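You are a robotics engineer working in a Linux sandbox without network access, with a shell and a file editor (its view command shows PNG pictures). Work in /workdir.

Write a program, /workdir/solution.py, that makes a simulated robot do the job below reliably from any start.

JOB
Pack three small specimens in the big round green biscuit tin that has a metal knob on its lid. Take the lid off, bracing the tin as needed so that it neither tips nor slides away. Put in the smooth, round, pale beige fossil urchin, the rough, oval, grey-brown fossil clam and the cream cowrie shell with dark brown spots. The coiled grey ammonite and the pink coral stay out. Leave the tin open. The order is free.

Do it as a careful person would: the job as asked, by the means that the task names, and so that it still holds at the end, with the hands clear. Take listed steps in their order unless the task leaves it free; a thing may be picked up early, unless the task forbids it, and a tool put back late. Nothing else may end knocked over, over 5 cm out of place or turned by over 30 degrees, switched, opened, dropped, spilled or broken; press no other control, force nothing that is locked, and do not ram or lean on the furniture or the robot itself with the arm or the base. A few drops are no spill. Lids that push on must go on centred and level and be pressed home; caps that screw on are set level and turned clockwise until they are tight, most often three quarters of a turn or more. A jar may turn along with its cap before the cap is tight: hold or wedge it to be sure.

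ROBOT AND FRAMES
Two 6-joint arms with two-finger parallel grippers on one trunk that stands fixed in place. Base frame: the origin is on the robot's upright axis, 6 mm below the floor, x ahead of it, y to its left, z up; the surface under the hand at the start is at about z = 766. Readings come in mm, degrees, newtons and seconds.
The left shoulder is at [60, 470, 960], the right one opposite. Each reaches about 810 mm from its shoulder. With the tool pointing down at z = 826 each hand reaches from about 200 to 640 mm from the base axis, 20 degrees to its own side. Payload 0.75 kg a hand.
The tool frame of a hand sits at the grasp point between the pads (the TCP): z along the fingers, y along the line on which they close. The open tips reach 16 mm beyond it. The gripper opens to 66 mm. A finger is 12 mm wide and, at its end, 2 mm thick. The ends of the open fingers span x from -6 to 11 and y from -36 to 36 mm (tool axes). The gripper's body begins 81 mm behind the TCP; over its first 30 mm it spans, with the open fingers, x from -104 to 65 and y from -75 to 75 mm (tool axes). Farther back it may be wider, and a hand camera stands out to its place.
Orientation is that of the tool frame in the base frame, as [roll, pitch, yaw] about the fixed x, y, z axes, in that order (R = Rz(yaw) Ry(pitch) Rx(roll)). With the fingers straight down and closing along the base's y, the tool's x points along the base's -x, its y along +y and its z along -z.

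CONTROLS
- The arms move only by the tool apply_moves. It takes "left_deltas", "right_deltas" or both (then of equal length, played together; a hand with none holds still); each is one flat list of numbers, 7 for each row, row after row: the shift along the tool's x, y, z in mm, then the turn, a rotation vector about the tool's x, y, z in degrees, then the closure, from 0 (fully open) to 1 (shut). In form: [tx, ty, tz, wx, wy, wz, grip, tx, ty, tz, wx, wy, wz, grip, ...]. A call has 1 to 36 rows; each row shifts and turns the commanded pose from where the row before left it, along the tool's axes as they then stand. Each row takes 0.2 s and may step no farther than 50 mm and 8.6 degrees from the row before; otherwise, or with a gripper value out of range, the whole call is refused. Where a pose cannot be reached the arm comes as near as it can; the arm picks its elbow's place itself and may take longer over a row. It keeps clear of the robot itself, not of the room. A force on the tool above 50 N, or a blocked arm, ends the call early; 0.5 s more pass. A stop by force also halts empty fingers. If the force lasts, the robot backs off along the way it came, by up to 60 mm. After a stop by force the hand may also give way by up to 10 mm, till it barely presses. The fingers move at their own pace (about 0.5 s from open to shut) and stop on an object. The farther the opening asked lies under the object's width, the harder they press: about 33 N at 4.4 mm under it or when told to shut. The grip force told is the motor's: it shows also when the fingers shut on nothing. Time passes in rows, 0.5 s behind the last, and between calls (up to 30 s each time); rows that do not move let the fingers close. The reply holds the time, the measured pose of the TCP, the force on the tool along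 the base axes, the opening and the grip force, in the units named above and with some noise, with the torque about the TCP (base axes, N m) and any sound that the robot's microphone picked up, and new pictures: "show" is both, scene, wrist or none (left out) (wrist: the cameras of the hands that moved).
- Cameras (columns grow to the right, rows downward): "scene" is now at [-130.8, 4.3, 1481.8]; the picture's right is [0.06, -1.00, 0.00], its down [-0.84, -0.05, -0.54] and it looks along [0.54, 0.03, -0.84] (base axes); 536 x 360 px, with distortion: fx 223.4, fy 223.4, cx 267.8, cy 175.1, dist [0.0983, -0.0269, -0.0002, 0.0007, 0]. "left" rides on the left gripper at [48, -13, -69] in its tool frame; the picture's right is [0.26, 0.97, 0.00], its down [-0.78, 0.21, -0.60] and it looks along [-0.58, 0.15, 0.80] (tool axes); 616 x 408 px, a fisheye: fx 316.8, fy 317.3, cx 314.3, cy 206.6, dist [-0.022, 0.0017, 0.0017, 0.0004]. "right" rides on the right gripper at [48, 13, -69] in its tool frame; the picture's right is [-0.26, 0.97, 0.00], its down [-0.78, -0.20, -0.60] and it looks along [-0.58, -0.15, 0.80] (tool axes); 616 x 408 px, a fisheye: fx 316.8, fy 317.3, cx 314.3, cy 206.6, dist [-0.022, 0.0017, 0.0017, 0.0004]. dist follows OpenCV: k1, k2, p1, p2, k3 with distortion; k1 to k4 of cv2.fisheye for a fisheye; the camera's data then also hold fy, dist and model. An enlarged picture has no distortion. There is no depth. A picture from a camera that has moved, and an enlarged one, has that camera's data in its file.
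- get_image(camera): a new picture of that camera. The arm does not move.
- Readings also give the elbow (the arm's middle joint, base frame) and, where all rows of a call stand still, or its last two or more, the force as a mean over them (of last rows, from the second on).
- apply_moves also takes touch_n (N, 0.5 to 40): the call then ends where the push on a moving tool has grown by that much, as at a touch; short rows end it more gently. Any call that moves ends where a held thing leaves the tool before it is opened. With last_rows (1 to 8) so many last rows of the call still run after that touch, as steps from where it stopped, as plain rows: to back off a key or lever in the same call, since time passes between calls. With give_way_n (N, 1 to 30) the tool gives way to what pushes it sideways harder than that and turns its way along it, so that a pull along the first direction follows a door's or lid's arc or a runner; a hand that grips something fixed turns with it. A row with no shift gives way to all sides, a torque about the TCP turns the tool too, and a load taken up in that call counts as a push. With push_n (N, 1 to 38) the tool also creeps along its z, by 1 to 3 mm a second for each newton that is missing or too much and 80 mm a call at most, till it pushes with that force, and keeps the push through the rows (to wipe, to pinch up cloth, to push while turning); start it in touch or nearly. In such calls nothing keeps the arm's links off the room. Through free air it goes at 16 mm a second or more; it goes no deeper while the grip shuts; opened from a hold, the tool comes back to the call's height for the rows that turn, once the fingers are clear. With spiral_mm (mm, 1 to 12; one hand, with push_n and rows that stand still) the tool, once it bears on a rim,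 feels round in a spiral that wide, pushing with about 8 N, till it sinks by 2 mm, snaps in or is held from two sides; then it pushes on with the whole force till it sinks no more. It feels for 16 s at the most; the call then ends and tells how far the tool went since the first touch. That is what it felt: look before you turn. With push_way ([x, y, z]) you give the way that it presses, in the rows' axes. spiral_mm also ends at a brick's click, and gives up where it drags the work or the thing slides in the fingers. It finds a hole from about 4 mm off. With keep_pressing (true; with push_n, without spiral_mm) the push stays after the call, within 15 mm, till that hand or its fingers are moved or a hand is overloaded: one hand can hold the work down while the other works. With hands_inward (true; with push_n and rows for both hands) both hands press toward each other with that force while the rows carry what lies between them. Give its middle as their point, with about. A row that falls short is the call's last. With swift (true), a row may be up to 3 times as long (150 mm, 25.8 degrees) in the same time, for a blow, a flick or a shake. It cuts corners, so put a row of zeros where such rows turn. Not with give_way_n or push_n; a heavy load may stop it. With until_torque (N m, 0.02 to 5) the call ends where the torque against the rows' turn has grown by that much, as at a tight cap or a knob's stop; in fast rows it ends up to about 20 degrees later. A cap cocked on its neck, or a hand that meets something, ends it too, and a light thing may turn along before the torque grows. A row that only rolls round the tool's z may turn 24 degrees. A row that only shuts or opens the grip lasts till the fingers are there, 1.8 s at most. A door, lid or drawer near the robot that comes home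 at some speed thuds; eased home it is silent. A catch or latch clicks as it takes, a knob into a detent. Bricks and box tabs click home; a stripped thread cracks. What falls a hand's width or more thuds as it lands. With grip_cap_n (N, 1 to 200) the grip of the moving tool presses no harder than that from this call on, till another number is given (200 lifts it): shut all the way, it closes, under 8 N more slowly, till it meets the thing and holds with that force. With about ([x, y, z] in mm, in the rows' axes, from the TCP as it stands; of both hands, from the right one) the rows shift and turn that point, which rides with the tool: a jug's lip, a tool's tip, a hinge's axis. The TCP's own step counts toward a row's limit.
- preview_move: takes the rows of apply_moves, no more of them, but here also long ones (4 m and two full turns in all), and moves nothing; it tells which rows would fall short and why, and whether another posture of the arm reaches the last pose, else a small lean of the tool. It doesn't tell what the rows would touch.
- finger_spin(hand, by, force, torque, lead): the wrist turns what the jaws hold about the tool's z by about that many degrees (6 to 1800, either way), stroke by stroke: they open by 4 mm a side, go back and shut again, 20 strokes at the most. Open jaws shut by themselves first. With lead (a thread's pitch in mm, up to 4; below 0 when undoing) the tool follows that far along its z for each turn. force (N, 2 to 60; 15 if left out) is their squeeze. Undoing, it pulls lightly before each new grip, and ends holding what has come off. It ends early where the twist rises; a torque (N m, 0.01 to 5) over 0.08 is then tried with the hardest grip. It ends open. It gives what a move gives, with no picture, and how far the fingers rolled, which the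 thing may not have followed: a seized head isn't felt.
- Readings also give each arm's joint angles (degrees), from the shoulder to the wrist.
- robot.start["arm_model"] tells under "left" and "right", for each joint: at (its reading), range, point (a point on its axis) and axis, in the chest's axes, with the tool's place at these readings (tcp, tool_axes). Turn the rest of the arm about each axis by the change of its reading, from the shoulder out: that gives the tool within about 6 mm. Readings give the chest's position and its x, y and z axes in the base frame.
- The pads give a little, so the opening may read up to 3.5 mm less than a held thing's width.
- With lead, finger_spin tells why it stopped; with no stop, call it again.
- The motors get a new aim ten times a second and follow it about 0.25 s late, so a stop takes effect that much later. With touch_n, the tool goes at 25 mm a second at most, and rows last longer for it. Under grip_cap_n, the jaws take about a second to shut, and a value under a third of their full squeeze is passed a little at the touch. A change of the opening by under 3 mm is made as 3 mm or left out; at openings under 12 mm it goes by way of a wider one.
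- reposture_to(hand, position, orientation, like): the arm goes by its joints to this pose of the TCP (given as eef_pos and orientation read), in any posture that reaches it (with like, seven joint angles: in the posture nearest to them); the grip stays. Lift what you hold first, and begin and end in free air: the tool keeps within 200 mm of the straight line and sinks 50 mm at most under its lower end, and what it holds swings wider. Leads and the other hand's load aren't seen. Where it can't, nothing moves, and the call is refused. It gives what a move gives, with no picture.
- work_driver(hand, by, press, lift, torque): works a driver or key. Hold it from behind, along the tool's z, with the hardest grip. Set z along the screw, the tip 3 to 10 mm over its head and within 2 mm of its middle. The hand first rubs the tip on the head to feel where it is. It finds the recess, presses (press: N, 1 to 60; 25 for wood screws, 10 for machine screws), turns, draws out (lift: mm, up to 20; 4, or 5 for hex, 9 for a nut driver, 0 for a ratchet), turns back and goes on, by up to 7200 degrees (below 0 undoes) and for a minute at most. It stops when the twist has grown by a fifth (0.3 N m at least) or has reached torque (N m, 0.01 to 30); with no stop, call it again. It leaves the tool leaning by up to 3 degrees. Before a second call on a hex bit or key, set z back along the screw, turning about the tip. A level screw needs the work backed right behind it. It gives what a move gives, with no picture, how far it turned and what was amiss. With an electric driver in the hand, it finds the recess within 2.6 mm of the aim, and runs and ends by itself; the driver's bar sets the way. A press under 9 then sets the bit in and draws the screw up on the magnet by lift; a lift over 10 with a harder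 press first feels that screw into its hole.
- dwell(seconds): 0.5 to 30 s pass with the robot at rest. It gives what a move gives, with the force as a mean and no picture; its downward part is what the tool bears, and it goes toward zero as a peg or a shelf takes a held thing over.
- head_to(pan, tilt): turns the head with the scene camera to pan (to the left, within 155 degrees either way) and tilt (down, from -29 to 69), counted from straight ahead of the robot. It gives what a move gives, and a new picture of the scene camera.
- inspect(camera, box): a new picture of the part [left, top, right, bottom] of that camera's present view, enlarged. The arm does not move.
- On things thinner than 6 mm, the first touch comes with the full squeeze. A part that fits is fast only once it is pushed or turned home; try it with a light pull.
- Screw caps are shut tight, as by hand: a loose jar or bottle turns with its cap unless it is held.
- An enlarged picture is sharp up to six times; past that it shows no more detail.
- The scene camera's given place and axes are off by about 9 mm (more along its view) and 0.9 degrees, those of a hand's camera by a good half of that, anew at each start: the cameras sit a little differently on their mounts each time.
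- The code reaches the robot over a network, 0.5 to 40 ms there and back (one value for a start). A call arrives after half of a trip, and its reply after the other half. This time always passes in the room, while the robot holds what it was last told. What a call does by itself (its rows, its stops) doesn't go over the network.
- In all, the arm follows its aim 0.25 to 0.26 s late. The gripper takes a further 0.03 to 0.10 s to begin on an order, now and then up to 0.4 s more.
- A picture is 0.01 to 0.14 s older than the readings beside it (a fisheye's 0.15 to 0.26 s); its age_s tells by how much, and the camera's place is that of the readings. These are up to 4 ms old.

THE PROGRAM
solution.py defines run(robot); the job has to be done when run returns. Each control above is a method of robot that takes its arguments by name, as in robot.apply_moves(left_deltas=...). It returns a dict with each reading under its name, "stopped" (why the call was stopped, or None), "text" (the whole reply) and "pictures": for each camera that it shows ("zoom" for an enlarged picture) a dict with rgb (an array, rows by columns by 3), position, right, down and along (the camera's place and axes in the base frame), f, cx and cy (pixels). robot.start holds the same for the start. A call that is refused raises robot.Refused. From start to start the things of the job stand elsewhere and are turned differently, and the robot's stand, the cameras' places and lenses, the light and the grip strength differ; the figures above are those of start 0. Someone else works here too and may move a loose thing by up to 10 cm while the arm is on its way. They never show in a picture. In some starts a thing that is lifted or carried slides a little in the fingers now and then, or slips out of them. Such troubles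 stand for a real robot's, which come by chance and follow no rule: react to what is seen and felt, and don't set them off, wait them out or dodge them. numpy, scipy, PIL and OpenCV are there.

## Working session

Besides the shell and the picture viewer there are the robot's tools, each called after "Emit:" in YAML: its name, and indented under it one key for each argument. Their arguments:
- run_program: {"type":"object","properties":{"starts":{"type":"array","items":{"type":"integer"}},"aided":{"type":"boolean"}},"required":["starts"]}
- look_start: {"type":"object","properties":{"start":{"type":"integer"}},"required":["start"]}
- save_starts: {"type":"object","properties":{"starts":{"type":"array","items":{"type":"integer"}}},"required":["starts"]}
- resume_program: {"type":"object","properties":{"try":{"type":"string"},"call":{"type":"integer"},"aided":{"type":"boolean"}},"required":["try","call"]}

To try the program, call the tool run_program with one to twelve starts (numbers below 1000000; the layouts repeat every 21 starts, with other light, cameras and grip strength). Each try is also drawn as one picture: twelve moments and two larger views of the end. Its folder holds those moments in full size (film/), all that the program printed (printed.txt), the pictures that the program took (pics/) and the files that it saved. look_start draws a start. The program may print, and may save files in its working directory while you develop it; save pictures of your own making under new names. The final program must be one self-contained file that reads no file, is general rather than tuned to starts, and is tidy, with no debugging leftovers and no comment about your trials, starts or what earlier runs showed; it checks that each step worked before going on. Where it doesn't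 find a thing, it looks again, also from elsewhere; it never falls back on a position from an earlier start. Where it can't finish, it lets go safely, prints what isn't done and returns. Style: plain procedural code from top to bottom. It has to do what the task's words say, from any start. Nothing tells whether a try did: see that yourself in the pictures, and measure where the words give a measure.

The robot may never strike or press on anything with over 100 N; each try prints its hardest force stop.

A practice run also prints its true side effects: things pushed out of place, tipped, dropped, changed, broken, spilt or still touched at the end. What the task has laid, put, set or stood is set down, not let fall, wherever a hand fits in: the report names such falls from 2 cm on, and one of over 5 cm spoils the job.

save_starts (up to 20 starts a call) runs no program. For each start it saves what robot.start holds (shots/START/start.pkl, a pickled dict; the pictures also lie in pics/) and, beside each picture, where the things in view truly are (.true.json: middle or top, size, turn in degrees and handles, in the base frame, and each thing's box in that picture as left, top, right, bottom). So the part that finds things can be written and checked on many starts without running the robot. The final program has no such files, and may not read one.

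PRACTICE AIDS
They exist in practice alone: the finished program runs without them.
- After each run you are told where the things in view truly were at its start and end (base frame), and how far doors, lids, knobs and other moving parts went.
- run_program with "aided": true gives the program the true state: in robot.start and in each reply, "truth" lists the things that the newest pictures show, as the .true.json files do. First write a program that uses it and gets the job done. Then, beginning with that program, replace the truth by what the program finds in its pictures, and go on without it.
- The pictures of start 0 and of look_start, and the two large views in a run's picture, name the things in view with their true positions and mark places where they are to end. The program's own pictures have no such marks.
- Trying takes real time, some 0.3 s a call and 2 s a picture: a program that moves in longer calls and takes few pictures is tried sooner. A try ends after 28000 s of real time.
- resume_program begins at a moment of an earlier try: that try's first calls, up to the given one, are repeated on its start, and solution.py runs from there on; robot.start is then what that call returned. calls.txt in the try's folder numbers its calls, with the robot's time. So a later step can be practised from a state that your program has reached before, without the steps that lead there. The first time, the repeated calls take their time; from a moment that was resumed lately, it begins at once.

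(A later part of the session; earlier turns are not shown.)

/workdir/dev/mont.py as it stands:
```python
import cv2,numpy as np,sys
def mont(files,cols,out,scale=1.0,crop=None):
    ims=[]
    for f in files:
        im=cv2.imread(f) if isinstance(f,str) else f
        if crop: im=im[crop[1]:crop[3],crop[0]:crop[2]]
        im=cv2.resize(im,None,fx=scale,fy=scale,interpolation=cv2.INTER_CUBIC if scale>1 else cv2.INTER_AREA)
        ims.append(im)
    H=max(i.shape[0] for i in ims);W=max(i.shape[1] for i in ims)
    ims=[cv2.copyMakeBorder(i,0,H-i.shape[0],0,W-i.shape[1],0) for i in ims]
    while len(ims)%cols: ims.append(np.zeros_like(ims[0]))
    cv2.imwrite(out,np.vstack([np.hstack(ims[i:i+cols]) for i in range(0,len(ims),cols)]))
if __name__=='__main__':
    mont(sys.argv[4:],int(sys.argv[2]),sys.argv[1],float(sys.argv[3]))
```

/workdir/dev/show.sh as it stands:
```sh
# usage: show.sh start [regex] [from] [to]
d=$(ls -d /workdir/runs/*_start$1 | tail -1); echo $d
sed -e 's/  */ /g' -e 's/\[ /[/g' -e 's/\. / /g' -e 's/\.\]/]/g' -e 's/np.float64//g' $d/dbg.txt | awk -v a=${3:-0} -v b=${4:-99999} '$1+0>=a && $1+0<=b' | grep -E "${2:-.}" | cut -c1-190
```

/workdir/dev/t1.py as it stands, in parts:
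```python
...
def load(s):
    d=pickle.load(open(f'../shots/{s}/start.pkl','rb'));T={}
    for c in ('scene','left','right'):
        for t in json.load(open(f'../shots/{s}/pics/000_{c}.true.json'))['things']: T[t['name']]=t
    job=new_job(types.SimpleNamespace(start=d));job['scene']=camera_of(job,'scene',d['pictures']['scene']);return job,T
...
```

```bash
cd /workdir/dev; cat > summ.py <<'E'
import sys,glob,re,pickle,numpy as np
for pre in sys.argv[1:]:
  for d in sorted(glob.glob('/workdir/runs/%s*'%pre),key=lambda d:int(re.findall(r'\d+',d)[-1])):
    try: L=open(d+'/dbg.txt').read().split('\n')
    except: print(d,'no dbg'); continue
    g=lambda k:[l for l in L if re.match(r'\s*\d+ +'+k,l)]
    ch=['%s%.0f'%(l.split()[2][:2],float(l.split()[3])) for l in g('check')]
    ov=[l.split()[2] for l in g('over')]
    st=[l.split()[0]+':'+('left' if 'left the tool' in l else 'force' if 'force' in l else 'reach' if 'reach' in l else re.sub(r"[\[\]']|None|heard: ",'',' '.join(l.split()[2:]))[:30].strip()) for l in g('!!')]
    lid=[re.sub(r'\s+',' ',l.split('lid at')[1]) for l in g('lid at')]
    # foot at release
    rel=[];last=None
    for l in L:
        m=re.search(r'\| +(\S+) .* foot (-?\d+) tilt (\S+)',l)
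        if ' move ' in l: last=m
        if re.search(r'grip . [1-9]',l) and last and float(l.split()[3])<65.9 and prev==0: rel.append('%s:%s/%s'%(last[1][:2],last[2],last[3]))
        if re.search(r'\d grip . ',l): prev=float(l.split()[3])
    F=max((np.linalg.norm([float(v) for v in re.search(r'F \[(.*?)\]',l)[1].split()]),l.split()[0]) for l in g('move'))
    ms=[np.abs([float(v) for v in re.search(r'\[(.*?)\]',l)[1].split()]) for l in g('miss')]
    print(d.split('/')[-1],'chk',*ch,'| over',*ov,'|',*st,'| lid',*lid,'| rel',*rel,'| F %.0f@%s'%F,'| nmiss',len(ms), open(d+'/printed.txt').read().strip()[-60:])
E
python3 summ.py 011 012 013
```

```text
011_start0 chk ur9 cl5 co6 ur7 | over -0.89 1.58 -0.96 | 36:pop 38:left | lid  [425.6 190.6 77.4 -23.4 -21. ]  [393.7 431.9 17.7 -3.4 3.2]  [324.4 769.9 17.2 0.2 -0.2] | rel li:0/0 li:0/0 l:4/2 sh:3/12 ur:3/4 | F 39@148 | nmiss 8 Done.
012_start5 chk co7 ur9 cl4 | over 4.80 0.09 0.23 | 30:pop | lid  [461.3 452.9 17.5 0.5 -0.4] | rel li:0/0 sh:2/9 ur:3/9 l:2/6 | F 36@156 | nmiss 6 Done.
012_start7 chk cl13 ur11 co15 ur11 | over -3.33 3.46 -0.23 | 32:pop 47:reach | lid  [439.6 355.3 16.4 -0. -0.4] | rel li:0/0 l:-2/38 sh:3/32 ur:-1/21 | F 38@159 | nmiss 8 Done.
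012_start8 chk ur5 co6 co3 cl5 cl5 cl4 | over -3.80 -0.17 -0.60 0.23 -1.33 | 32:pop 47:reach | lid  [462. 389.2 17.8 0.2 -0.4] | rel li:0/0 ur:3/8 sh:0/0 sh:0/20 l:0/0 l:4/4 | F 39@34 | nmiss 6 Done.
012_start17 chk co3 ur8 cl1 | over -0.43 -2.82 -2.28 | 30:pop | lid  [ 325.8 -738.7 17.3 -0.5 -0.3] | rel li:0/0 sh:3/7 ur:3/5 l:4/1 | F 37@20 | nmiss 4 Done.
012_start18 chk ur7 co7 cl6 | over 1.57 -4.52 -1.52 | 46:pop | lid  [186.5 909. 15.2 -0.1 0.1] | rel li:0/0 ur:1/15 sh:3/4 l:3/3 | F 30@112 | nmiss 4 Done.
013_start4 chk co15 cl2 ur6 co12 | over -0.57 0.08 1.05 | 31:pop | lid  [460.8 449.3 12.3 -1.5 2.7] | rel li:0/0 sh:0/0 l:3/7 ur:2/15 sh:3/9 | F 33@159 | nmiss 5 Done.
013_start6 chk co4 ur5 cl2 | over -0.46 -0.71 -1.39 | 33:pop | lid  [462. 440.4 16.8 0.3 -0.2] | rel li:0/0 sh:2/9 ur:0/17 l:2/8 | F 38@105 | nmiss 5 Done.
013_start9 chk cl3 co12 ur5 ur7 | over -2.71 3.45 -0.93 -0.26 | 32:pop | lid  [464.2 430.6 17. 0.5 -0.7] | rel li:0/0 l:-4/32 sh:-2/26 ur:0/0 ur:2/10 | F 37@189 | nmiss 6 Done.
013_start10 chk co7 cl10 ur8 | over 0.31 -0.22 4.40 | 30:pop | lid  [444. 440.7 16.1 0.1 -0. ] | rel li:0/0 sh:3/9 l:3/6 ur:1/33 | F 37@112 | nmiss 4 Done.
013_start11 chk ur6 cl9 co8 ur4 | over 0.83 -1.27 1.89 | 34:pop 67:left | lid  [454.4 790.7 16.1 0.3 -0.1] | rel li:0/0 l:-3/22 sh:1/15 ur:2/12 | F 38@160 | nmiss 7 Done.
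013_start12 chk co5 ur7 cl9 | over -1.50 0.22 -0.09 | 48:pop | lid  [500.8 353.4 16.6 0.2 -0.3] | rel li:0/0 sh:-2/27 ur:2/15 l:3/6 | F 35@50 | nmiss 4 Done.
013_start13 chk ur6 co9 cl8 | over 1.76 -2.06 -2.13 | 37:pop | lid  [449.1 420.2 11.9 -1.5 1.6] | rel li:0/0 ur:1/15 sh:3/3 l:3/3 | F 35@75 | nmiss 4 Done.
013_start14 chk ur5 co11 cl7 | over -0.75 -1.28 -2.14 | 30:pop | lid  [487.1 378.9 17.8 -1.3 3.7] | rel li:0/0 ur:0/18 sh:-1/20 l:1/9 | F 39@70 | nmiss 4 Done.
```

Emit:
run_program:
  starts: [22,23,24,15,16,19,20]
  aided: true

```text
start 22: the program ran to its end; ended at 296 s after 186 calls; force stops 0; side effects: none; picture: runs/014_start22/film.png
truly, at the start (base frame, mm): round tin middle [549.0, 31.0, 800.0], turned -88.0 degrees; fossil urchin middle [517.0, -115.0, 772.0], turned 55.0 degrees; fossil clam middle [371.0, 62.0, 768.0], turned 101.0 degrees; cowrie shell middle [474.0, 228.0, 770.0], turned 68.0 degrees; lid middle [549.0, 31.0, 845.0], turned -88.0 degrees; door bolt middle [418.0, -453.0, 1030.0], slid to 0.0 (shut 0.0, open 18.0); right table drawer middle [499.0, 159.0, 668.0], slid to 0.0 (shut 0.0, open 290.0); ink pad middle [676.0, 271.0, 764.0], turned -79.0 degrees
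truly, at the end (base frame, mm): round tin middle [548.0, 34.0, 800.0], turned -87.0 degrees; fossil urchin middle [575.0, 48.0, 776.0], turned 79.0 degrees; fossil clam middle [600.0, 1.0, 772.0], turned 179.0 degrees; cowrie shell middle [543.0, -3.0, 774.0], turned 137.0 degrees; door bolt middle [418.0, -453.0, 1030.0], slid to 0.0 (shut 0.0, open 18.0)
truly, parts that move: door bolt slides from 0 (shut) to 18 (open) mm: 0 at the start, 0 to 0 on the way, 0 at the end; right table drawer slides from 0 (shut) to 290 (open) mm: 0 at the start, 0 to 0 on the way, 0 at the end; specimen scale tare button slides from 0 (shut) to 2 (open) mm: -0 at the start, -0 to -0 on the way, -0 at the end; ink pad lid turns from 0 (shut) to 172 (open) degrees: 164.9 at the start, 164.9 to 164.9 on the way, 164.9 at the end
Done.

start 23: the program ran to its end; ended at 379 s after 237 calls; force stops 0; side effects: fossil urchin was dropped, not set down; fossil urchin was let fall 8 cm into its place; picture: runs/014_start23/film.png
truly, at the start (base frame, mm): round tin middle [525.0, 87.0, 800.0], turned -84.0 degrees; fossil urchin middle [291.0, 45.0, 774.0], turned 161.0 degrees; fossil clam middle [375.0, 132.0, 770.0], turned 70.0 degrees; cowrie shell middle [381.0, 290.0, 770.0], turned 3.0 degrees; lid middle [525.0, 87.0, 846.0], turned -84.0 degrees; pink coral middle [638.0, -85.0, 785.0], turned -54.0 degrees; specimen dish middle [637.0, -83.0, 774.0], turned -84.0 degrees; right table drawer middle [467.0, 212.0, 668.0], slid to 0.0 (shut 0.0, open 290.0)
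truly, at the end (base frame, mm): round tin middle [524.0, 89.0, 800.0], turned -85.0 degrees; fossil urchin middle [469.0, -29.0, 780.0], turned 155.0 degrees; fossil clam middle [510.0, 51.0, 774.0], turned -109.0 degrees; cowrie shell middle [573.0, 59.0, 774.0], turned -43.0 degrees; door bolt middle [425.0, -405.0, 1030.0], slid to 0.0 (shut 0.0, open 18.0); lid middle [401.0, 479.0, 774.0], turned -44.0 degrees
truly, parts that move: right table drawer slides from 0 (shut) to 290 (open) mm: 0 at the start, 0 to 0 on the way, 0 at the end; door bolt slides from 0 (shut) to 18 (open) mm: 0 at the start, 0 to 0 on the way, 0 at the end; specimen scale tare button slides from 0 (shut) to 2 (open) mm: -0 at the start, -0 to -0 on the way, -0 at the end; ink pad lid turns from 0 (shut) to 172 (open) degrees: 155.6 at the start, 155.6 to 155.6 on the way, 155.6 at the end
Not done: the urchin is not in the tin.

start 24: the program ran to its end; ended at 264 s after 167 calls; force stops 0; side effects: none; picture: runs/014_start24/film.png
truly, at the start (base frame, mm): round tin middle [543.0, 84.0, 812.0], turned -86.0 degrees; fossil urchin middle [373.0, -69.0, 786.0], turned 169.0 degrees; fossil clam middle [317.0, 67.0, 782.0], turned 133.0 degrees; cowrie shell middle [392.0, 189.0, 783.0], turned -11.0 degrees; lid middle [543.0, 84.0, 858.0], turned -86.0 degrees; right table drawer middle [489.0, 211.0, 680.0], slid to 0.0 (shut 0.0, open 290.0); ink pad middle [663.0, 327.0, 776.0], turned -77.0 degrees
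truly, at the end (base frame, mm): round tin middle [539.0, 87.0, 812.0], turned -86.0 degrees; fossil urchin middle [584.0, 49.0, 790.0], turned 168.0 degrees; fossil clam middle [518.0, 50.0, 786.0], turned -130.0 degrees; cowrie shell middle [528.0, 107.0, 787.0], turned -46.0 degrees; door bolt middle [426.0, -404.0, 1042.0], slid to 0.0 (shut 0.0, open 18.0); lid middle [454.0, 365.0, 786.0], turned -66.0 degrees
truly, parts that move: right table drawer slides from 0 (shut) to 290 (open) mm: 0 at the start, 0 to 0 on the way, 0 at the end; door bolt slides from 0 (shut) to 18 (open) mm: 0 at the start, 0 to 0 on the way, 0 at the end; specimen scale tare button slides from 0 (shut) to 2 (open) mm: -0 at the start, -0 to -0 on the way, -0 at the end; ink pad lid turns from 0 (shut) to 172 (open) degrees: 172 at the start, 172 to 172 on the way, 172 at the end
Done.

start 15: the program ran to its end; ended at 362 s after 226 calls; force stops 0; side effects: none; picture: runs/014_start15/film.png
truly, at the start (base frame, mm): round tin middle [540.0, -55.0, 812.0], turned -97.0 degrees; fossil urchin middle [286.0, -202.0, 785.0], turned -139.0 degrees; fossil clam middle [372.0, -5.0, 782.0], turned -67.0 degrees; cowrie shell middle [529.0, 204.0, 783.0], turned 81.0 degrees; lid middle [540.0, -55.0, 858.0], turned -97.0 degrees; door bolt middle [339.0, -515.0, 1043.0], slid to 0.0 (shut 0.0, open 18.0); pink coral middle [615.0, -247.0, 797.0], turned -67.0 degrees; specimen dish middle [614.0, -245.0, 785.0], turned -97.0 degrees
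truly, at the end (base frame, mm): round tin middle [538.0, -53.0, 812.0], turned -96.0 degrees; fossil urchin middle [590.0, -20.0, 789.0], turned -170.0 degrees; fossil clam middle [560.0, -66.0, 786.0], turned -144.0 degrees; cowrie shell middle [500.0, -46.0, 787.0], turned 8.0 degrees; door bolt middle [339.0, -515.0, 1043.0], slid to 0.0 (shut 0.0, open 18.0)
truly, parts that move: door bolt slides from 0 (shut) to 18 (open) mm: 0 at the start, 0 to 0 on the way, 0 at the end; right table drawer slides from 0 (shut) to 290 (open) mm: 0 at the start, 0 to 0 on the way, 0 at the end; specimen scale tare button slides from 0 (shut) to 2 (open) mm: -0 at the start, -0 to -0 on the way, -0 at the end; ink pad lid turns from 0 (shut) to 172 (open) degrees: 152.6 at the start, 152.6 to 152.6 on the way, 152.6 at the end
Done.

start 16: the program ran to its end; ended at 246 s after 160 calls; force stops 0; side effects: none; picture: runs/014_start16/film.png
truly, at the start (base frame, mm): round tin middle [547.0, 116.0, 811.0], turned -84.0 degrees; fossil urchin middle [414.0, -86.0, 784.0], turned -11.0 degrees; fossil clam middle [315.0, 91.0, 780.0], turned 74.0 degrees; cowrie shell middle [299.0, 209.0, 781.0], turned 75.0 degrees; door bolt middle [451.0, -376.0, 1041.0], slid to 0.0 (shut 0.0, open 18.0); lid middle [547.0, 116.0, 856.0], turned -84.0 degrees
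truly, at the end (base frame, mm): round tin middle [547.0, 117.0, 811.0], turned -84.0 degrees; fossil urchin middle [555.0, 145.0, 788.0], turned -43.0 degrees; fossil clam middle [586.0, 90.0, 784.0], turned 157.0 degrees; cowrie shell middle [507.0, 110.0, 785.0], turned 173.0 degrees; door bolt middle [451.0, -376.0, 1041.0], slid to 0.0 (shut 0.0, open 18.0); lid middle [475.0, 359.0, 785.0], turned -60.0 degrees
truly, parts that move: door bolt slides from 0 (shut) to 18 (open) mm: 0 at the start, 0 to 0 on the way, 0 at the end; right table drawer slides from 0 (shut) to 290 (open) mm: 0 at the start, 0 to 0 on the way, 0 at the end; specimen scale tare button slides from 0 (shut) to 2 (open) mm: -0 at the start, -0 to -0 on the way, -0 at the end; ink pad lid turns from 0 (shut) to 172 (open) degrees: 172 at the start, 172 to 172 on the way, 172 at the end
Done.

start 19: the program ran to its end; ended at 239 s after 155 calls; force stops 0; side effects: none; picture: runs/014_start19/film.png
truly, at the start (base frame, mm): round tin middle [486.0, 44.0, 793.0], turned -89.0 degrees; fossil urchin middle [403.0, -96.0, 766.0], turned 73.0 degrees; fossil clam middle [284.0, 143.0, 763.0], turned -25.0 degrees; cowrie shell middle [432.0, 259.0, 763.0], turned 37.0 degrees; lid middle [486.0, 44.0, 838.0], turned -89.0 degrees; pink coral middle [583.0, -137.0, 777.0], turned -59.0 degrees; specimen dish middle [583.0, -135.0, 766.0], turned -89.0 degrees; ink pad middle [619.0, 280.0, 757.0], turned -80.0 degrees; ink pad lid middle [693.0, 293.0, 769.0], turned to 165.7 degrees (shut 0.0, open 172.0)
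truly, at the end (base frame, mm): round tin middle [484.0, 47.0, 793.0], turned -89.0 degrees; fossil urchin middle [465.0, 44.0, 770.0], turned 95.0 degrees; fossil clam middle [512.0, 75.0, 767.0], turned -148.0 degrees; cowrie shell middle [518.0, 0.0, 767.0], turned -48.0 degrees; door bolt middle [343.0, -437.0, 1023.0], slid to 0.0 (shut 0.0, open 18.0); lid middle [401.0, 445.0, 767.0], turned -49.0 degrees
truly, parts that move: ink pad lid turns from 0 (shut) to 172 (open) degrees: 165.7 at the start, 165.7 to 165.7 on the way, 165.7 at the end; door bolt slides from 0 (shut) to 18 (open) mm: 0 at the start, 0 to 0 on the way, 0 at the end; specimen scale tare button slides from 0 (shut) to 2 (open) mm: -0 at the start, -0 to -0 on the way, -0 at the end; left table drawer slides from 0 (shut) to 290 (open) mm: 0 at the start, 0 to 0 on the way, 0 at the end
Done.

start 20: the program ran to its end; ended at 296 s after 188 calls; force stops 0; side effects: none; picture: runs/014_start20/film.png
truly, at the start (base frame, mm): round tin middle [476.0, -115.0, 806.0], turned -90.0 degrees; fossil urchin middle [322.0, -55.0, 779.0], turned -138.0 degrees; fossil clam middle [389.0, 33.0, 775.0], turned 87.0 degrees; cowrie shell middle [379.0, 135.0, 777.0], turned 145.0 degrees; lid middle [476.0, -115.0, 852.0], turned -90.0 degrees; pink coral middle [571.0, -297.0, 790.0], turned -60.0 degrees; specimen dish middle [570.0, -295.0, 779.0], turned -90.0 degrees; ink pad middle [612.0, 119.0, 770.0], turned -81.0 degrees
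truly, at the end (base frame, mm): round tin middle [475.0, -116.0, 806.0], turned -90.0 degrees; fossil urchin middle [522.0, -78.0, 783.0], turned -112.0 degrees; fossil clam middle [463.0, -86.0, 779.0], turned 38.0 degrees; cowrie shell middle [497.0, -146.0, 781.0], turned -51.0 degrees; lid middle [360.0, -322.0, 781.0], turned -104.0 degrees
truly, parts that move: specimen scale tare button slides from 0 (shut) to 2 (open) mm: -0 at the start, -0 to -0 on the way, -0 at the end; ink pad lid turns from 0 (shut) to 172 (open) degrees: 160.7 at the start, 160.7 to 160.7 on the way, 160.7 at the end
Done.
```

```bash
cd /workdir; python3 dev/summ.py 014; bash dev/show.sh 23 'move|!!|grip|miss|over|expected|packing|choices|FAIL' 52 125 | cut -c1-150
```

```text
014_start15 chk ur7 cl8 cl6 co20 co11 | over 0.60 -1.27 0.43 -2.90 | 35:pop 38:reach 52:reach | lid  [450.3 350.1 15.1 0.4 0.5] | rel li:0/0 ur:1/16 l:0/13 sh:0/0 sh:3/8 | F 40@169 | nmiss 7 Done.
014_start16 chk co11 cl14 ur12 co9 | over -0.14 5.60 0.84 | 30:pop | lid  [474. 371.5 17.6 1.2 0.1] | rel li:-4/6 l:2/9 ur:-3/31 sh:3/11 | F 37@123 | nmiss 4 Done.
014_start19 chk co9 cl9 ur7 | over 0.24 -0.99 -0.75 | 30:pop | lid  [396.8 443.6 17.2 0.2 -0.5] | rel li:0/0 sh:4/4 l:3/4 ur:4/2 | F 38@153 | nmiss 5 Done.
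014_start20 chk ur4 cl4 co7 co3 | over 3.57 2.48 1.44 -0.50 | 35:pop | lid  [ 366.5 -329.5 13.2 1.2 1.4] | rel li:0/0 ur:1/11 l:2/13 sh:0/1 sh:4/0 | F 33@181 | nmiss 5 Done.
014_start22 chk cl11 co11 ur12 ur6 | over 1.78 -0.22 0.73 0.51 | 31:pop | lid  [492.3 412.2 19.1 0.3 -0.6] | rel li:0/0 l:-2/21 sh:3/7 ur:0/0 ur:3/8 | F 34@98 | nmiss 5 Done.
014_start23 chk co2 ur4 cl3 | over -1.80 None -0.45 | 35:pop 103:left | lid  [406.9 481.9 11.7 -2.2 1.9] | rel li:0/0 sh:3/2 l:1/12 | F 39@110 | nmiss 6 Not done: the urchin is not in the tin.
014_start24 chk co8 ur8 cl8 co6 | over -0.33 0.74 -2.68 | 30:pop | lid  [444.9 368.3 17.5 0. -1. ] | rel li:-1/1 ur:2/5 l:0/12 sh:4/0 | F 39@152 | nmiss 5 Done.
/workdir/runs/014_start23
 52 grip l 66.00 -> 66.10 0.10
 53 move l t64 [298 287 1150 0 0 0] off [2 -1.8 -1.9 -0.3 0.2 0.5] F [-10 10 -13] g 66.10 
 55 choices [((4.3), 'clam', 'left'), ((13.6), 'clam', 'right'), ((0.4), 'cowrie', 'left'), ((0.4), 'urchin', 'left')]
 56 move l t72 [363 285 909 5 4 40] off [-1.4 0.1 0.3 0.1 -0.3 -0.1] F [2 -2 6] g 66.10 
 57 see left tin FAIL sc 0.68 vis 0.26 sur 0.0 res 0.00 err [-1 -1.2] r,h [95.8 86.6] desk 1.6
 58 grip l 59.95 -> 59.90 0.00
 59 move l t77 [363 286 909 5 4 38] off [0.1 -0.5 -0.9 -0.1 0.2 0.1] F [-12 8 -2] g 59.90 
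 60 see left tin FAIL sc 0.68 vis 0.26 sur 0.0 res 0.00 err [-0.7 -0.7] r,h [95.9 86.7] desk 1.5
 61 move l t78 [371 287 849 6 4 38] off [-0.8 -0.5 0.3 -0.1 0.1 -0.2] F [3 -2 6] g 59.90 
 63 move l t80 [375 288 811 6 4 37] off [-0.3 0.5 0 -0 -0.2 -0 ] F [3 -3 6] g 59.90 
 65 move l t82 [379 289 779 6 4 37] off [-2.2 1 -1.2 -0.5 -0.1 0.1] F [-1 -0 6] g 59.90 | shell [-3 -0 9] foot 0 tilt 0
 66 miss [-2.1 -1.1 0.1] True
 67 grip l 0.00 -> 35.60 10.00
 67 expected ((37.860306406222186), (0.5165733224006369))
 68 move l t89 [416 231 899 5 4 38] off [-1 -0.1 -2.1 -0.7 -0.3 -0.1] F [-0 1 -10] g 35.60 | shell [-3 0 8] foot 118 tilt 0
 69 move l t94 [506 103 929 6 0 0] off [-0.9 -0.3 -4.2 -0.4 -0.1 -0 ] F [-26 20 -7] g 35.60 | shell [-4 0 8] foot 145 tilt 1
 71 packing cowrie q 14.46 worth 13.64 [45 9 0]
 72 move l t101 [565 66 883 20 -0 -1] off [-1.1 -0.2 -1.9 0.2 0 0.1] F [8 -7 5] g 35.60 | shell [-2 0 7] foot 98 tilt 13
 73 move l t102 [565 66 868 20 -0 -1] off [-0.6 -0.3 -2.1 0.3 0 0.1] F [2 -2 6] g 35.60 | shell [-2 0 7] foot 83 tilt 14
 74 move l t104 [565 66 838 20 -0 -1] off [-2.7 1.6 -6.7 -1 -0 0.2] F [-16 13 2] g 35.60 | shell [-2 -1 7] foot 49 tilt 12
 75 move l t105 [565 66 823 20 -0 -1] off [-0.9 -0.2 -1 -0.1 -0 0.2] F [-8 6 3] g 35.60 | shell [-2 0 6] foot 39 tilt 13
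 76 move l t106 [565 66 809 20 -0 -1] off [0.7 -1.2 3 0.3 -0 0.2] F [6 -5 6] g 35.60 | shell [-1 -0 7] foot 29 tilt 14
 77 move l t108 [565 66 801 20 -0 -1] off [0.3 -0.9 0.4 0.4 -0 0.2] F [5 -4 4] g 35.60 | shell [-2 -0 7] foot 18 tilt 14
 78 move l t109 [565 66 795 20 -0 -1] off [0.9 -1.1 2.5 0.6 -0 0.2] F [6 -5 4] g 35.60 | shell [-1 -0 7] foot 14 tilt 14
 79 move l t110 [565 66 790 20 -0 -1] off [0.7 -0.8 2.3 0.5 -0 0.2] F [6 -5 4] g 35.60 | shell [-2 -1 7] foot 9 tilt 14
 80 move l t112 [565 66 786 20 -0 -1] off [1.4 -1.4 3 0.8 -0 -0.3] F [0 0 3] g 35.60 | shell [-2 -1 7] foot 6 tilt 14
 81 move l t113 [565 66 782 20 -0 -1] off [1.2 -1.3 3.3 0.4 -0.1 0.1] F [-23 18 4] g 35.60 | shell [-2 -1 7] foot 3 tilt 13
 82 move l t115 [565 66 778 20 -0 -1] off [0.9 -1.4 4.7 0.7 -0.1 0.6] F [-20 17 6] g 35.30 | shell [-2 -0 7] foot 3 tilt 5
 83 move l t116 [565 66 774 20 -0 -1] off [2.9 -2.5 8.7 1.3 -0 0.2] F [-8 6 6] g 35.30 | shell [-2 -0 7] foot 3 tilt 6
 84 move l t118 [565 66 770 20 -0 -1] off [4.4 -2.6 11.2 1.7 0.1 0.1] F [-15 12 6] g 35.30 | shell [-3 -1 8] foot 3 tilt 2
 84 over -1.80
 86 grip l 46.30 -> 46.50 0.00
 87 move l t123 [569 63 898 22 -0 -1] off [-1.2 -0.4 -4.7 -0.3 0 0.1] F [-4 3 -8] g 46.50 
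 88 grip l 66.00 -> 66.10 0.00
 89 move l t126 [534 91 914 12 0 -0] off [1.7 -0.9 1.3 0.3 0.2 0.3] F [27 -22 1] g 66.10 
 90 choices [((4.3), 'clam', 'left'), ((13.7), 'clam', 'right'), ((0.4), 'urchin', 'left')]
 91 move l t133 [284 56 909 7 1 8] off [1.6 -3.7 7.8 1.1 -0 0.3] F [11 -17 0] g 66.10 
 93 grip l 66.00 -> 66.10 0.00
 94 move l t137 [283 56 909 7 1 12] off [0.9 -2.3 1.8 0.3 0.3 0 ] F [1 0 4] g 66.10 
 96 move l t139 [287 51 850 7 1 11] off [-0.3 -0.1 1.8 0.2 0.1 0 ] F [2 -4 5] g 66.10 
 98 move l t140 [290 47 812 7 1 11] off [0.2 0.4 -1 -0.1 0.1 -0.5] F [1 -4 6] g 66.10 | urchin [2 -1 37] foot 0 tilt 0
 99 see left tin FAIL sc 0.63 vis 0.22 sur 0.0 res 0.00 err [-1.5 1.1] r,h [96.1 86.9] desk 0.4
100 move l t142 [293 44 781 7 1 11] off [-0.9 1.3 -0.2 -0.3 -0 -0.3] F [-8 13 5] g 66.10 | urchin [1 -1 6] foot 0 tilt 0
101 miss [-1.3 -0.2 0 ] True
102 grip l 0.00 -> 44.80 9.70
102 expected ((47.47210754986965), (0.2877632671881367))
103 !! stopped in row 15 (left hand): the held thing left the tool; the commanded pose is now the measured one []
103 move l t149 [346 59 899 7 1 12] off [-0.9 1.1 -1.2 -0.2 -0.1 -0.2] F [3 -5 2] g 26.90 
104 move l t153 [507 103 929 4 0 -0] off [1 -2.5 3.5 0.7 -0.7 -0.3] F [-27 22 -7] g 0.00 
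106 packing urchin q 15.62 worth 15.53 [9 -27 0]
107 move l t160 [515 61 885 8 0 3] off [2.6 -3.7 6.5 2.7 -0.2 0.3] F [1 -0 4] g 0.00 
108 move l t162 [515 61 870 8 0 3] off [-1.4 -0.9 0.8 0.5 -0.1 0.3] F [5 -4 5] g 0.00 
109 move l t163 [515 61 840 8 0 3] off [-1.7 0.3 -4.8 -0.7 -0.1 0.3] F [-26 24 -1] g 0.00 
109 over None
110 move l t165 [513 61 899 7 0 3] off [1.3 -0.5 3.2 2.9 -0.1 0.3] F [28 -27 4] g 0.00 
111 grip l 66.00 -> 65.80 0.00
112 move l t171 [298 287 1150 0 0 0] off [-3.5 4.3 5.2 1.4 -0.1 -0.4] F [0 -0 -9] g 65.80 
```

View /workdir/runs/014_start23/film.png

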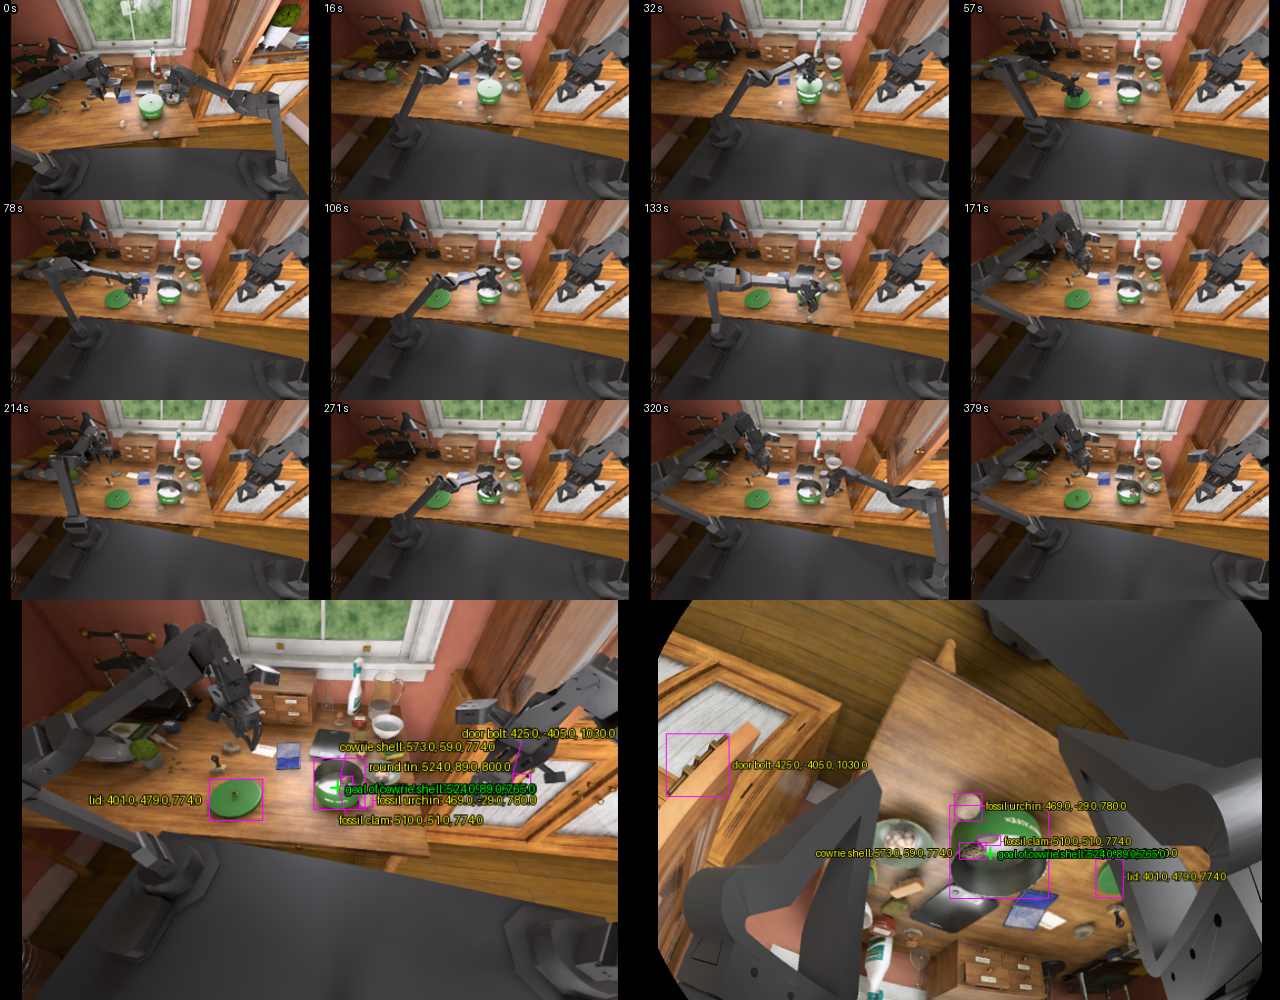

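```bash
cd /workdir; bash dev/show.sh 23 'looks' 112 240 | awk '{gsub(/[\[\]]/," "); if ($3>440 && $3<500 && $4>-60 && $4<0) print}' ; bash dev/show.sh 11 'move|!!|grip|looks|choices' 64 84 | cut -c1-140; cat dev/pic.py; cat dev/off.py | head -40; python3 - <<'E'
import json,glob,collections
T=collections.defaultdict(set)
for f in glob.glob('/workdir/shots/*/pics/*.true.json')+glob.glob('/workdir/shots/*/*.true.json'):
    j=json.load(open(f))
    for t in (j if isinstance(j,list) else j.get('things',[])):
        if any(k in t['name'] for k in('urchin','clam','cowrie')): T[t['name']].add(t.get('tilt'))
print(T)
import pickle
L=pickle.load(open('/workdir/runs/014_start23/log.pkl','rb'))
for i in range(103,len(L)):
    for t in L[i][2].get('truth',[]):
        if 'urchin' in t['name'] and i in (113,114,len(L)-1): print(i,t)
E
```

```text
115 looks  476 -26.2  urchin 14.14
133 looks  481.7 -37   clam 23.52
139 looks  476.4 -28   clam 15.58
143 looks  472.8 -33.4  None inf
182 looks  476.4 -27.1  urchin 13.70
191 looks  476.2 -27   urchin 13.58
200 looks  476.3 -27   urchin 12.48
209 looks  476.4 -27   urchin 14.57
226 looks  482 -37.8  clam 22.57
232 looks  476.7 -28.8  clam 14.27
236 looks  473.1 -34.2  None inf
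/workdir/runs/013_start11
 64 move l t81 [736 359 781 34 11 16] off [-1.7 2.3 -2.4 -0.6 -0.4 -0 ] F [-28 6 4] g 65.90 | urchin [-1 2 6] foot 0 tilt 0
 66 grip l 0.00 -> 42.60 11.00
 67 !! stopped in row 7 (left hand): the held thing left the tool; the commanded pose is now the measured one []
 67 move l t86 [706 357 896 33 11 16] off [0.6 0.3 -79.1 -0.4 -0.6 0.2] F [-1 -0 1] g 0.80 
 68 move l t88 [707 357 896 33 10 17] off [4.1 -0.1 14.5 1.3 -0.1 -0.2] F [-2 0 -8] g 0.80 
 69 grip l 66.00 -> 65.80 0.20
 70 move l t94 [352 401 1150 0 0 0] off [-5.5 2.2 6.5 2.2 0.5 0.1] F [1 1 -10] g 65.80 
 73 looks [621.5 393.6] clam 3.97
 74 looks [729.5 363 ] urchin 5.53
 74 choices [((2.2), 'clam', 'left'), ((2.5), 'cowrie', 'left'), ((5.0), 'urchin', 'left')]
 75 move l t102 [580 415 899 20 -8 -21] off [-1.1 2 -12.1 -1.1 0.2 -0.4] F [-15 0 2] g 65.80 
 77 grip l 66.00 -> 65.80 0.00
 78 move l t106 [581 417 900 19 -8 -22] off [2.5 2.1 1.5 0.3 0.2 0.1] F [20 -0 -2] g 65.80 
 80 move l t109 [601 407 844 20 -8 -21] off [2.1 -0.2 -1.6 -0 0.1 -0.2] F [-14 0 4] g 65.80 
 82 move l t110 [613 400 808 20 -8 -21] off [1.3 -0.7 2.8 0.1 0.3 0.2] F [-16 3 4] g 65.80 
 84 move l t112 [623 395 778 20 -8 -20] off [1.1 -0.2 1.3 0.2 0.2 -0.2] F [-15 2 4] g 65.80 | l clam [7 1 6] foot 0 tilt 0
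import pickle,sys,cv2,glob
sys.path.insert(0,'/workdir/dev')
from mont import mont
d=sorted(glob.glob('/workdir/runs/*_start'+sys.argv[1]))[-1]
L=pickle.load(open(d+'/log.pkl','rb'))
def im(i):
    a=cv2.resize(cv2.imdecode(list(L[i][2]['pictures'].values())[0]['rgb'],1)[...,::-1],(616,408)).copy(); cv2.putText(a,str(i),(5,20),0,.6,(255,255,255)); return a
ims=[im(int(i)) for i in sys.argv[2:]]
mont(ims,min(3,len(ims)) if len(ims)!=4 else 2,'/tmp/a.png',1)
import sys, pickle, glob, copy; sys.path.insert(0,'/workdir/dev')
import core
from core import *
from mont import mont
np.set_printoptions(suppress=True, precision=2, linewidth=200)
LAST={}
def _rep(job,view,name,result): LAST['view']=view; return result
core.report=_rep; core.say=lambda *a:None; core.note_looks=lambda *a:None; core.note_room=lambda *a:None
NAMES = {"urchin": "fossil urchin", "clam": "fossil clam", "cowrie": "cowrie shell"}
def thumb(view,text,size=130):
    im=view['rgb'][...,::-1].copy(); im[view['clear']==0]//=2; k=size/im.shape[0]; im=cv2.resize(im,(size,size),interpolation=cv2.INTER_AREA)
    for p,s in zip(view['edge'],view['shows']):
        if s: cv2.circle(im,tuple(int(v) for v in (p+.5)*k),0,(0,0,255),-1)
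    for i,t in enumerate(text.split('\n')): cv2.putText(im,t,(1,10+i*(size-14)),0,.36,(255,255,255))
    return im
defaultdict(<class 'set'>, {'fossil urchin': {0}, 'fossil clam': {0}, 'cowrie shell': {0}})
113 {'name': 'fossil urchin', 'centre': [469.0, -29.0, 780.0], 'size': [50.0, 47.0, 34.0], 'yaw': 155.0, 'tilt': 55, 'foot_top_z': [742.0, 817.0]}
114 {'name': 'fossil urchin', 'centre': [469.0, -29.0, 780.0], 'size': [50.0, 47.0, 34.0], 'yaw': 155.0, 'tilt': 55, 'foot_top_z': [742.0, 817.0]}
237 {'name': 'fossil urchin', 'centre': [469.0, -29.0, 780.0], 'size': [50.0, 47.0, 34.0], 'yaw': 155.0, 'tilt': 55, 'foot_top_z': [742.0, 817.0]}
```

```bash
cd /workdir; bash dev/show.sh 23 '.' 180 200 | cut -c1-150; python3 dev/pic.py 23 115 187 196 139
```

```text
/workdir/runs/014_start23
181 see scene tin OK sc 0.91 vis 1.00 sur 1.4 res 0.53 err [-0.8 -0.9] r,h [96.4 86.1] desk 0.2
182 looks [476.4 -27.1] urchin 13.70
182 choices [((24.3), 'urchin', 'left'), ((11.7), 'urchin', 'right')]
184 move r t294 [466 -56 907 11 9 37] off [-2.4 -6.5 -19.5 -2.2 -0.5 -0.1] F [-20 -19 -2] g 66.10 
185 see right tin OK sc 0.77 vis 0.57 sur 1.1 res 0.44 err [-1 -0.7] r,h [96.4 86 ] desk 0.0
185 see right urchin FAIL sc 0.66 vis 0.92 sur 0.0 res 0.00 err [-0.3 2.7 -6.2] size [-3.5 -2.9 -2.5] yaw -61 desk 0.0
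186 move r t296 [469 -63 924 10 9 37] off [-0.6 -0.7 -8.2 -0.7 0.1 -0.3] F [-2 -2 -10] g 66.10 
187 grip r 66.00 -> 66.10 0.10
188 move r t301 [232 -224 1150 0 0 0] off [-0.9 2.2 8.8 0.8 0.2 -0.1] F [1 0 -11] g 66.10 
190 see scene tin OK sc 0.91 vis 1.00 sur 1.3 res 0.51 err [-1 -0.8] r,h [96.5 85.9] desk 0.0
191 looks [476.2 -27 ] urchin 13.58
191 choices [((29.2), 'urchin', 'left'), ((14.6), 'urchin', 'right')]
193 move r t307 [462 -56 906 12 7 30] off [-1.4 -3.8 -5.9 -0.8 -0.1 -0.2] F [-20 -18 -1] g 66.10 
194 see right tin OK sc 0.76 vis 0.54 sur 0.8 res 0.51 err [-0.9 -0.7] r,h [96.5 85.9] desk 0.2
194 see right urchin FAIL sc 0.68 vis 0.93 sur 0.0 res 0.00 err [-0.1 2.7 -6.1] size [-3.5 -2.8 -2.5] yaw -68 desk 0.2
195 move r t309 [460 -59 930 11 7 29] off [0.7 -0.9 -2.9 -0.3 -0.3 0 ] F [-1 -2 -10] g 66.10 
196 grip r 66.00 -> 66.10 0.00
197 move r t314 [232 -224 1150 0 0 0] off [-1 0.4 8.6 1.4 0.1 -0.1] F [1 -0 -10] g 66.10 
199 see scene tin OK sc 0.91 vis 1.00 sur 1.2 res 0.43 err [-0.9 -0.8] r,h [96.5 85.8] desk 0.2
200 looks [476.3 -27 ] urchin 12.48
200 choices [((33.9), 'urchin', 'left'), ((17.6), 'urchin', 'right')]Traceback (most recent call last):
  File "/workdir/dev/pic.py", line 8, in <module>
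    ims=[im(int(i)) for i in sys.argv[2:]]
         ~~^^^^^^^^
  File "/workdir/dev/pic.py", line 7, in im
    a=cv2.resize(cv2.imdecode(list(L[i][2]['pictures'].values())[0]['rgb'],1)[...,::-1],(616,408)).copy(); cv2.putText(a,str(i),(5,20),0,.6,(255,255,255)); return a
                              ~~~~~~~~~~~~~~~~~~~~~~~~~~~~~~~~~~^^^
IndexError: list index out of range
```

View /tmp/a.png

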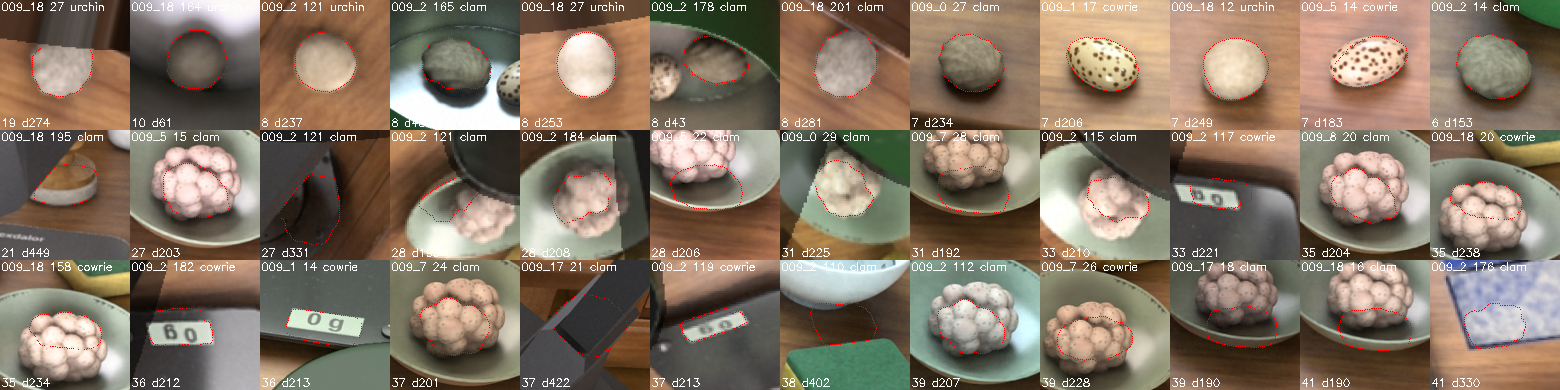

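```bash
cd /workdir; python3 dev/pic.py 23 182 185 139
```

```text
(no output)
```

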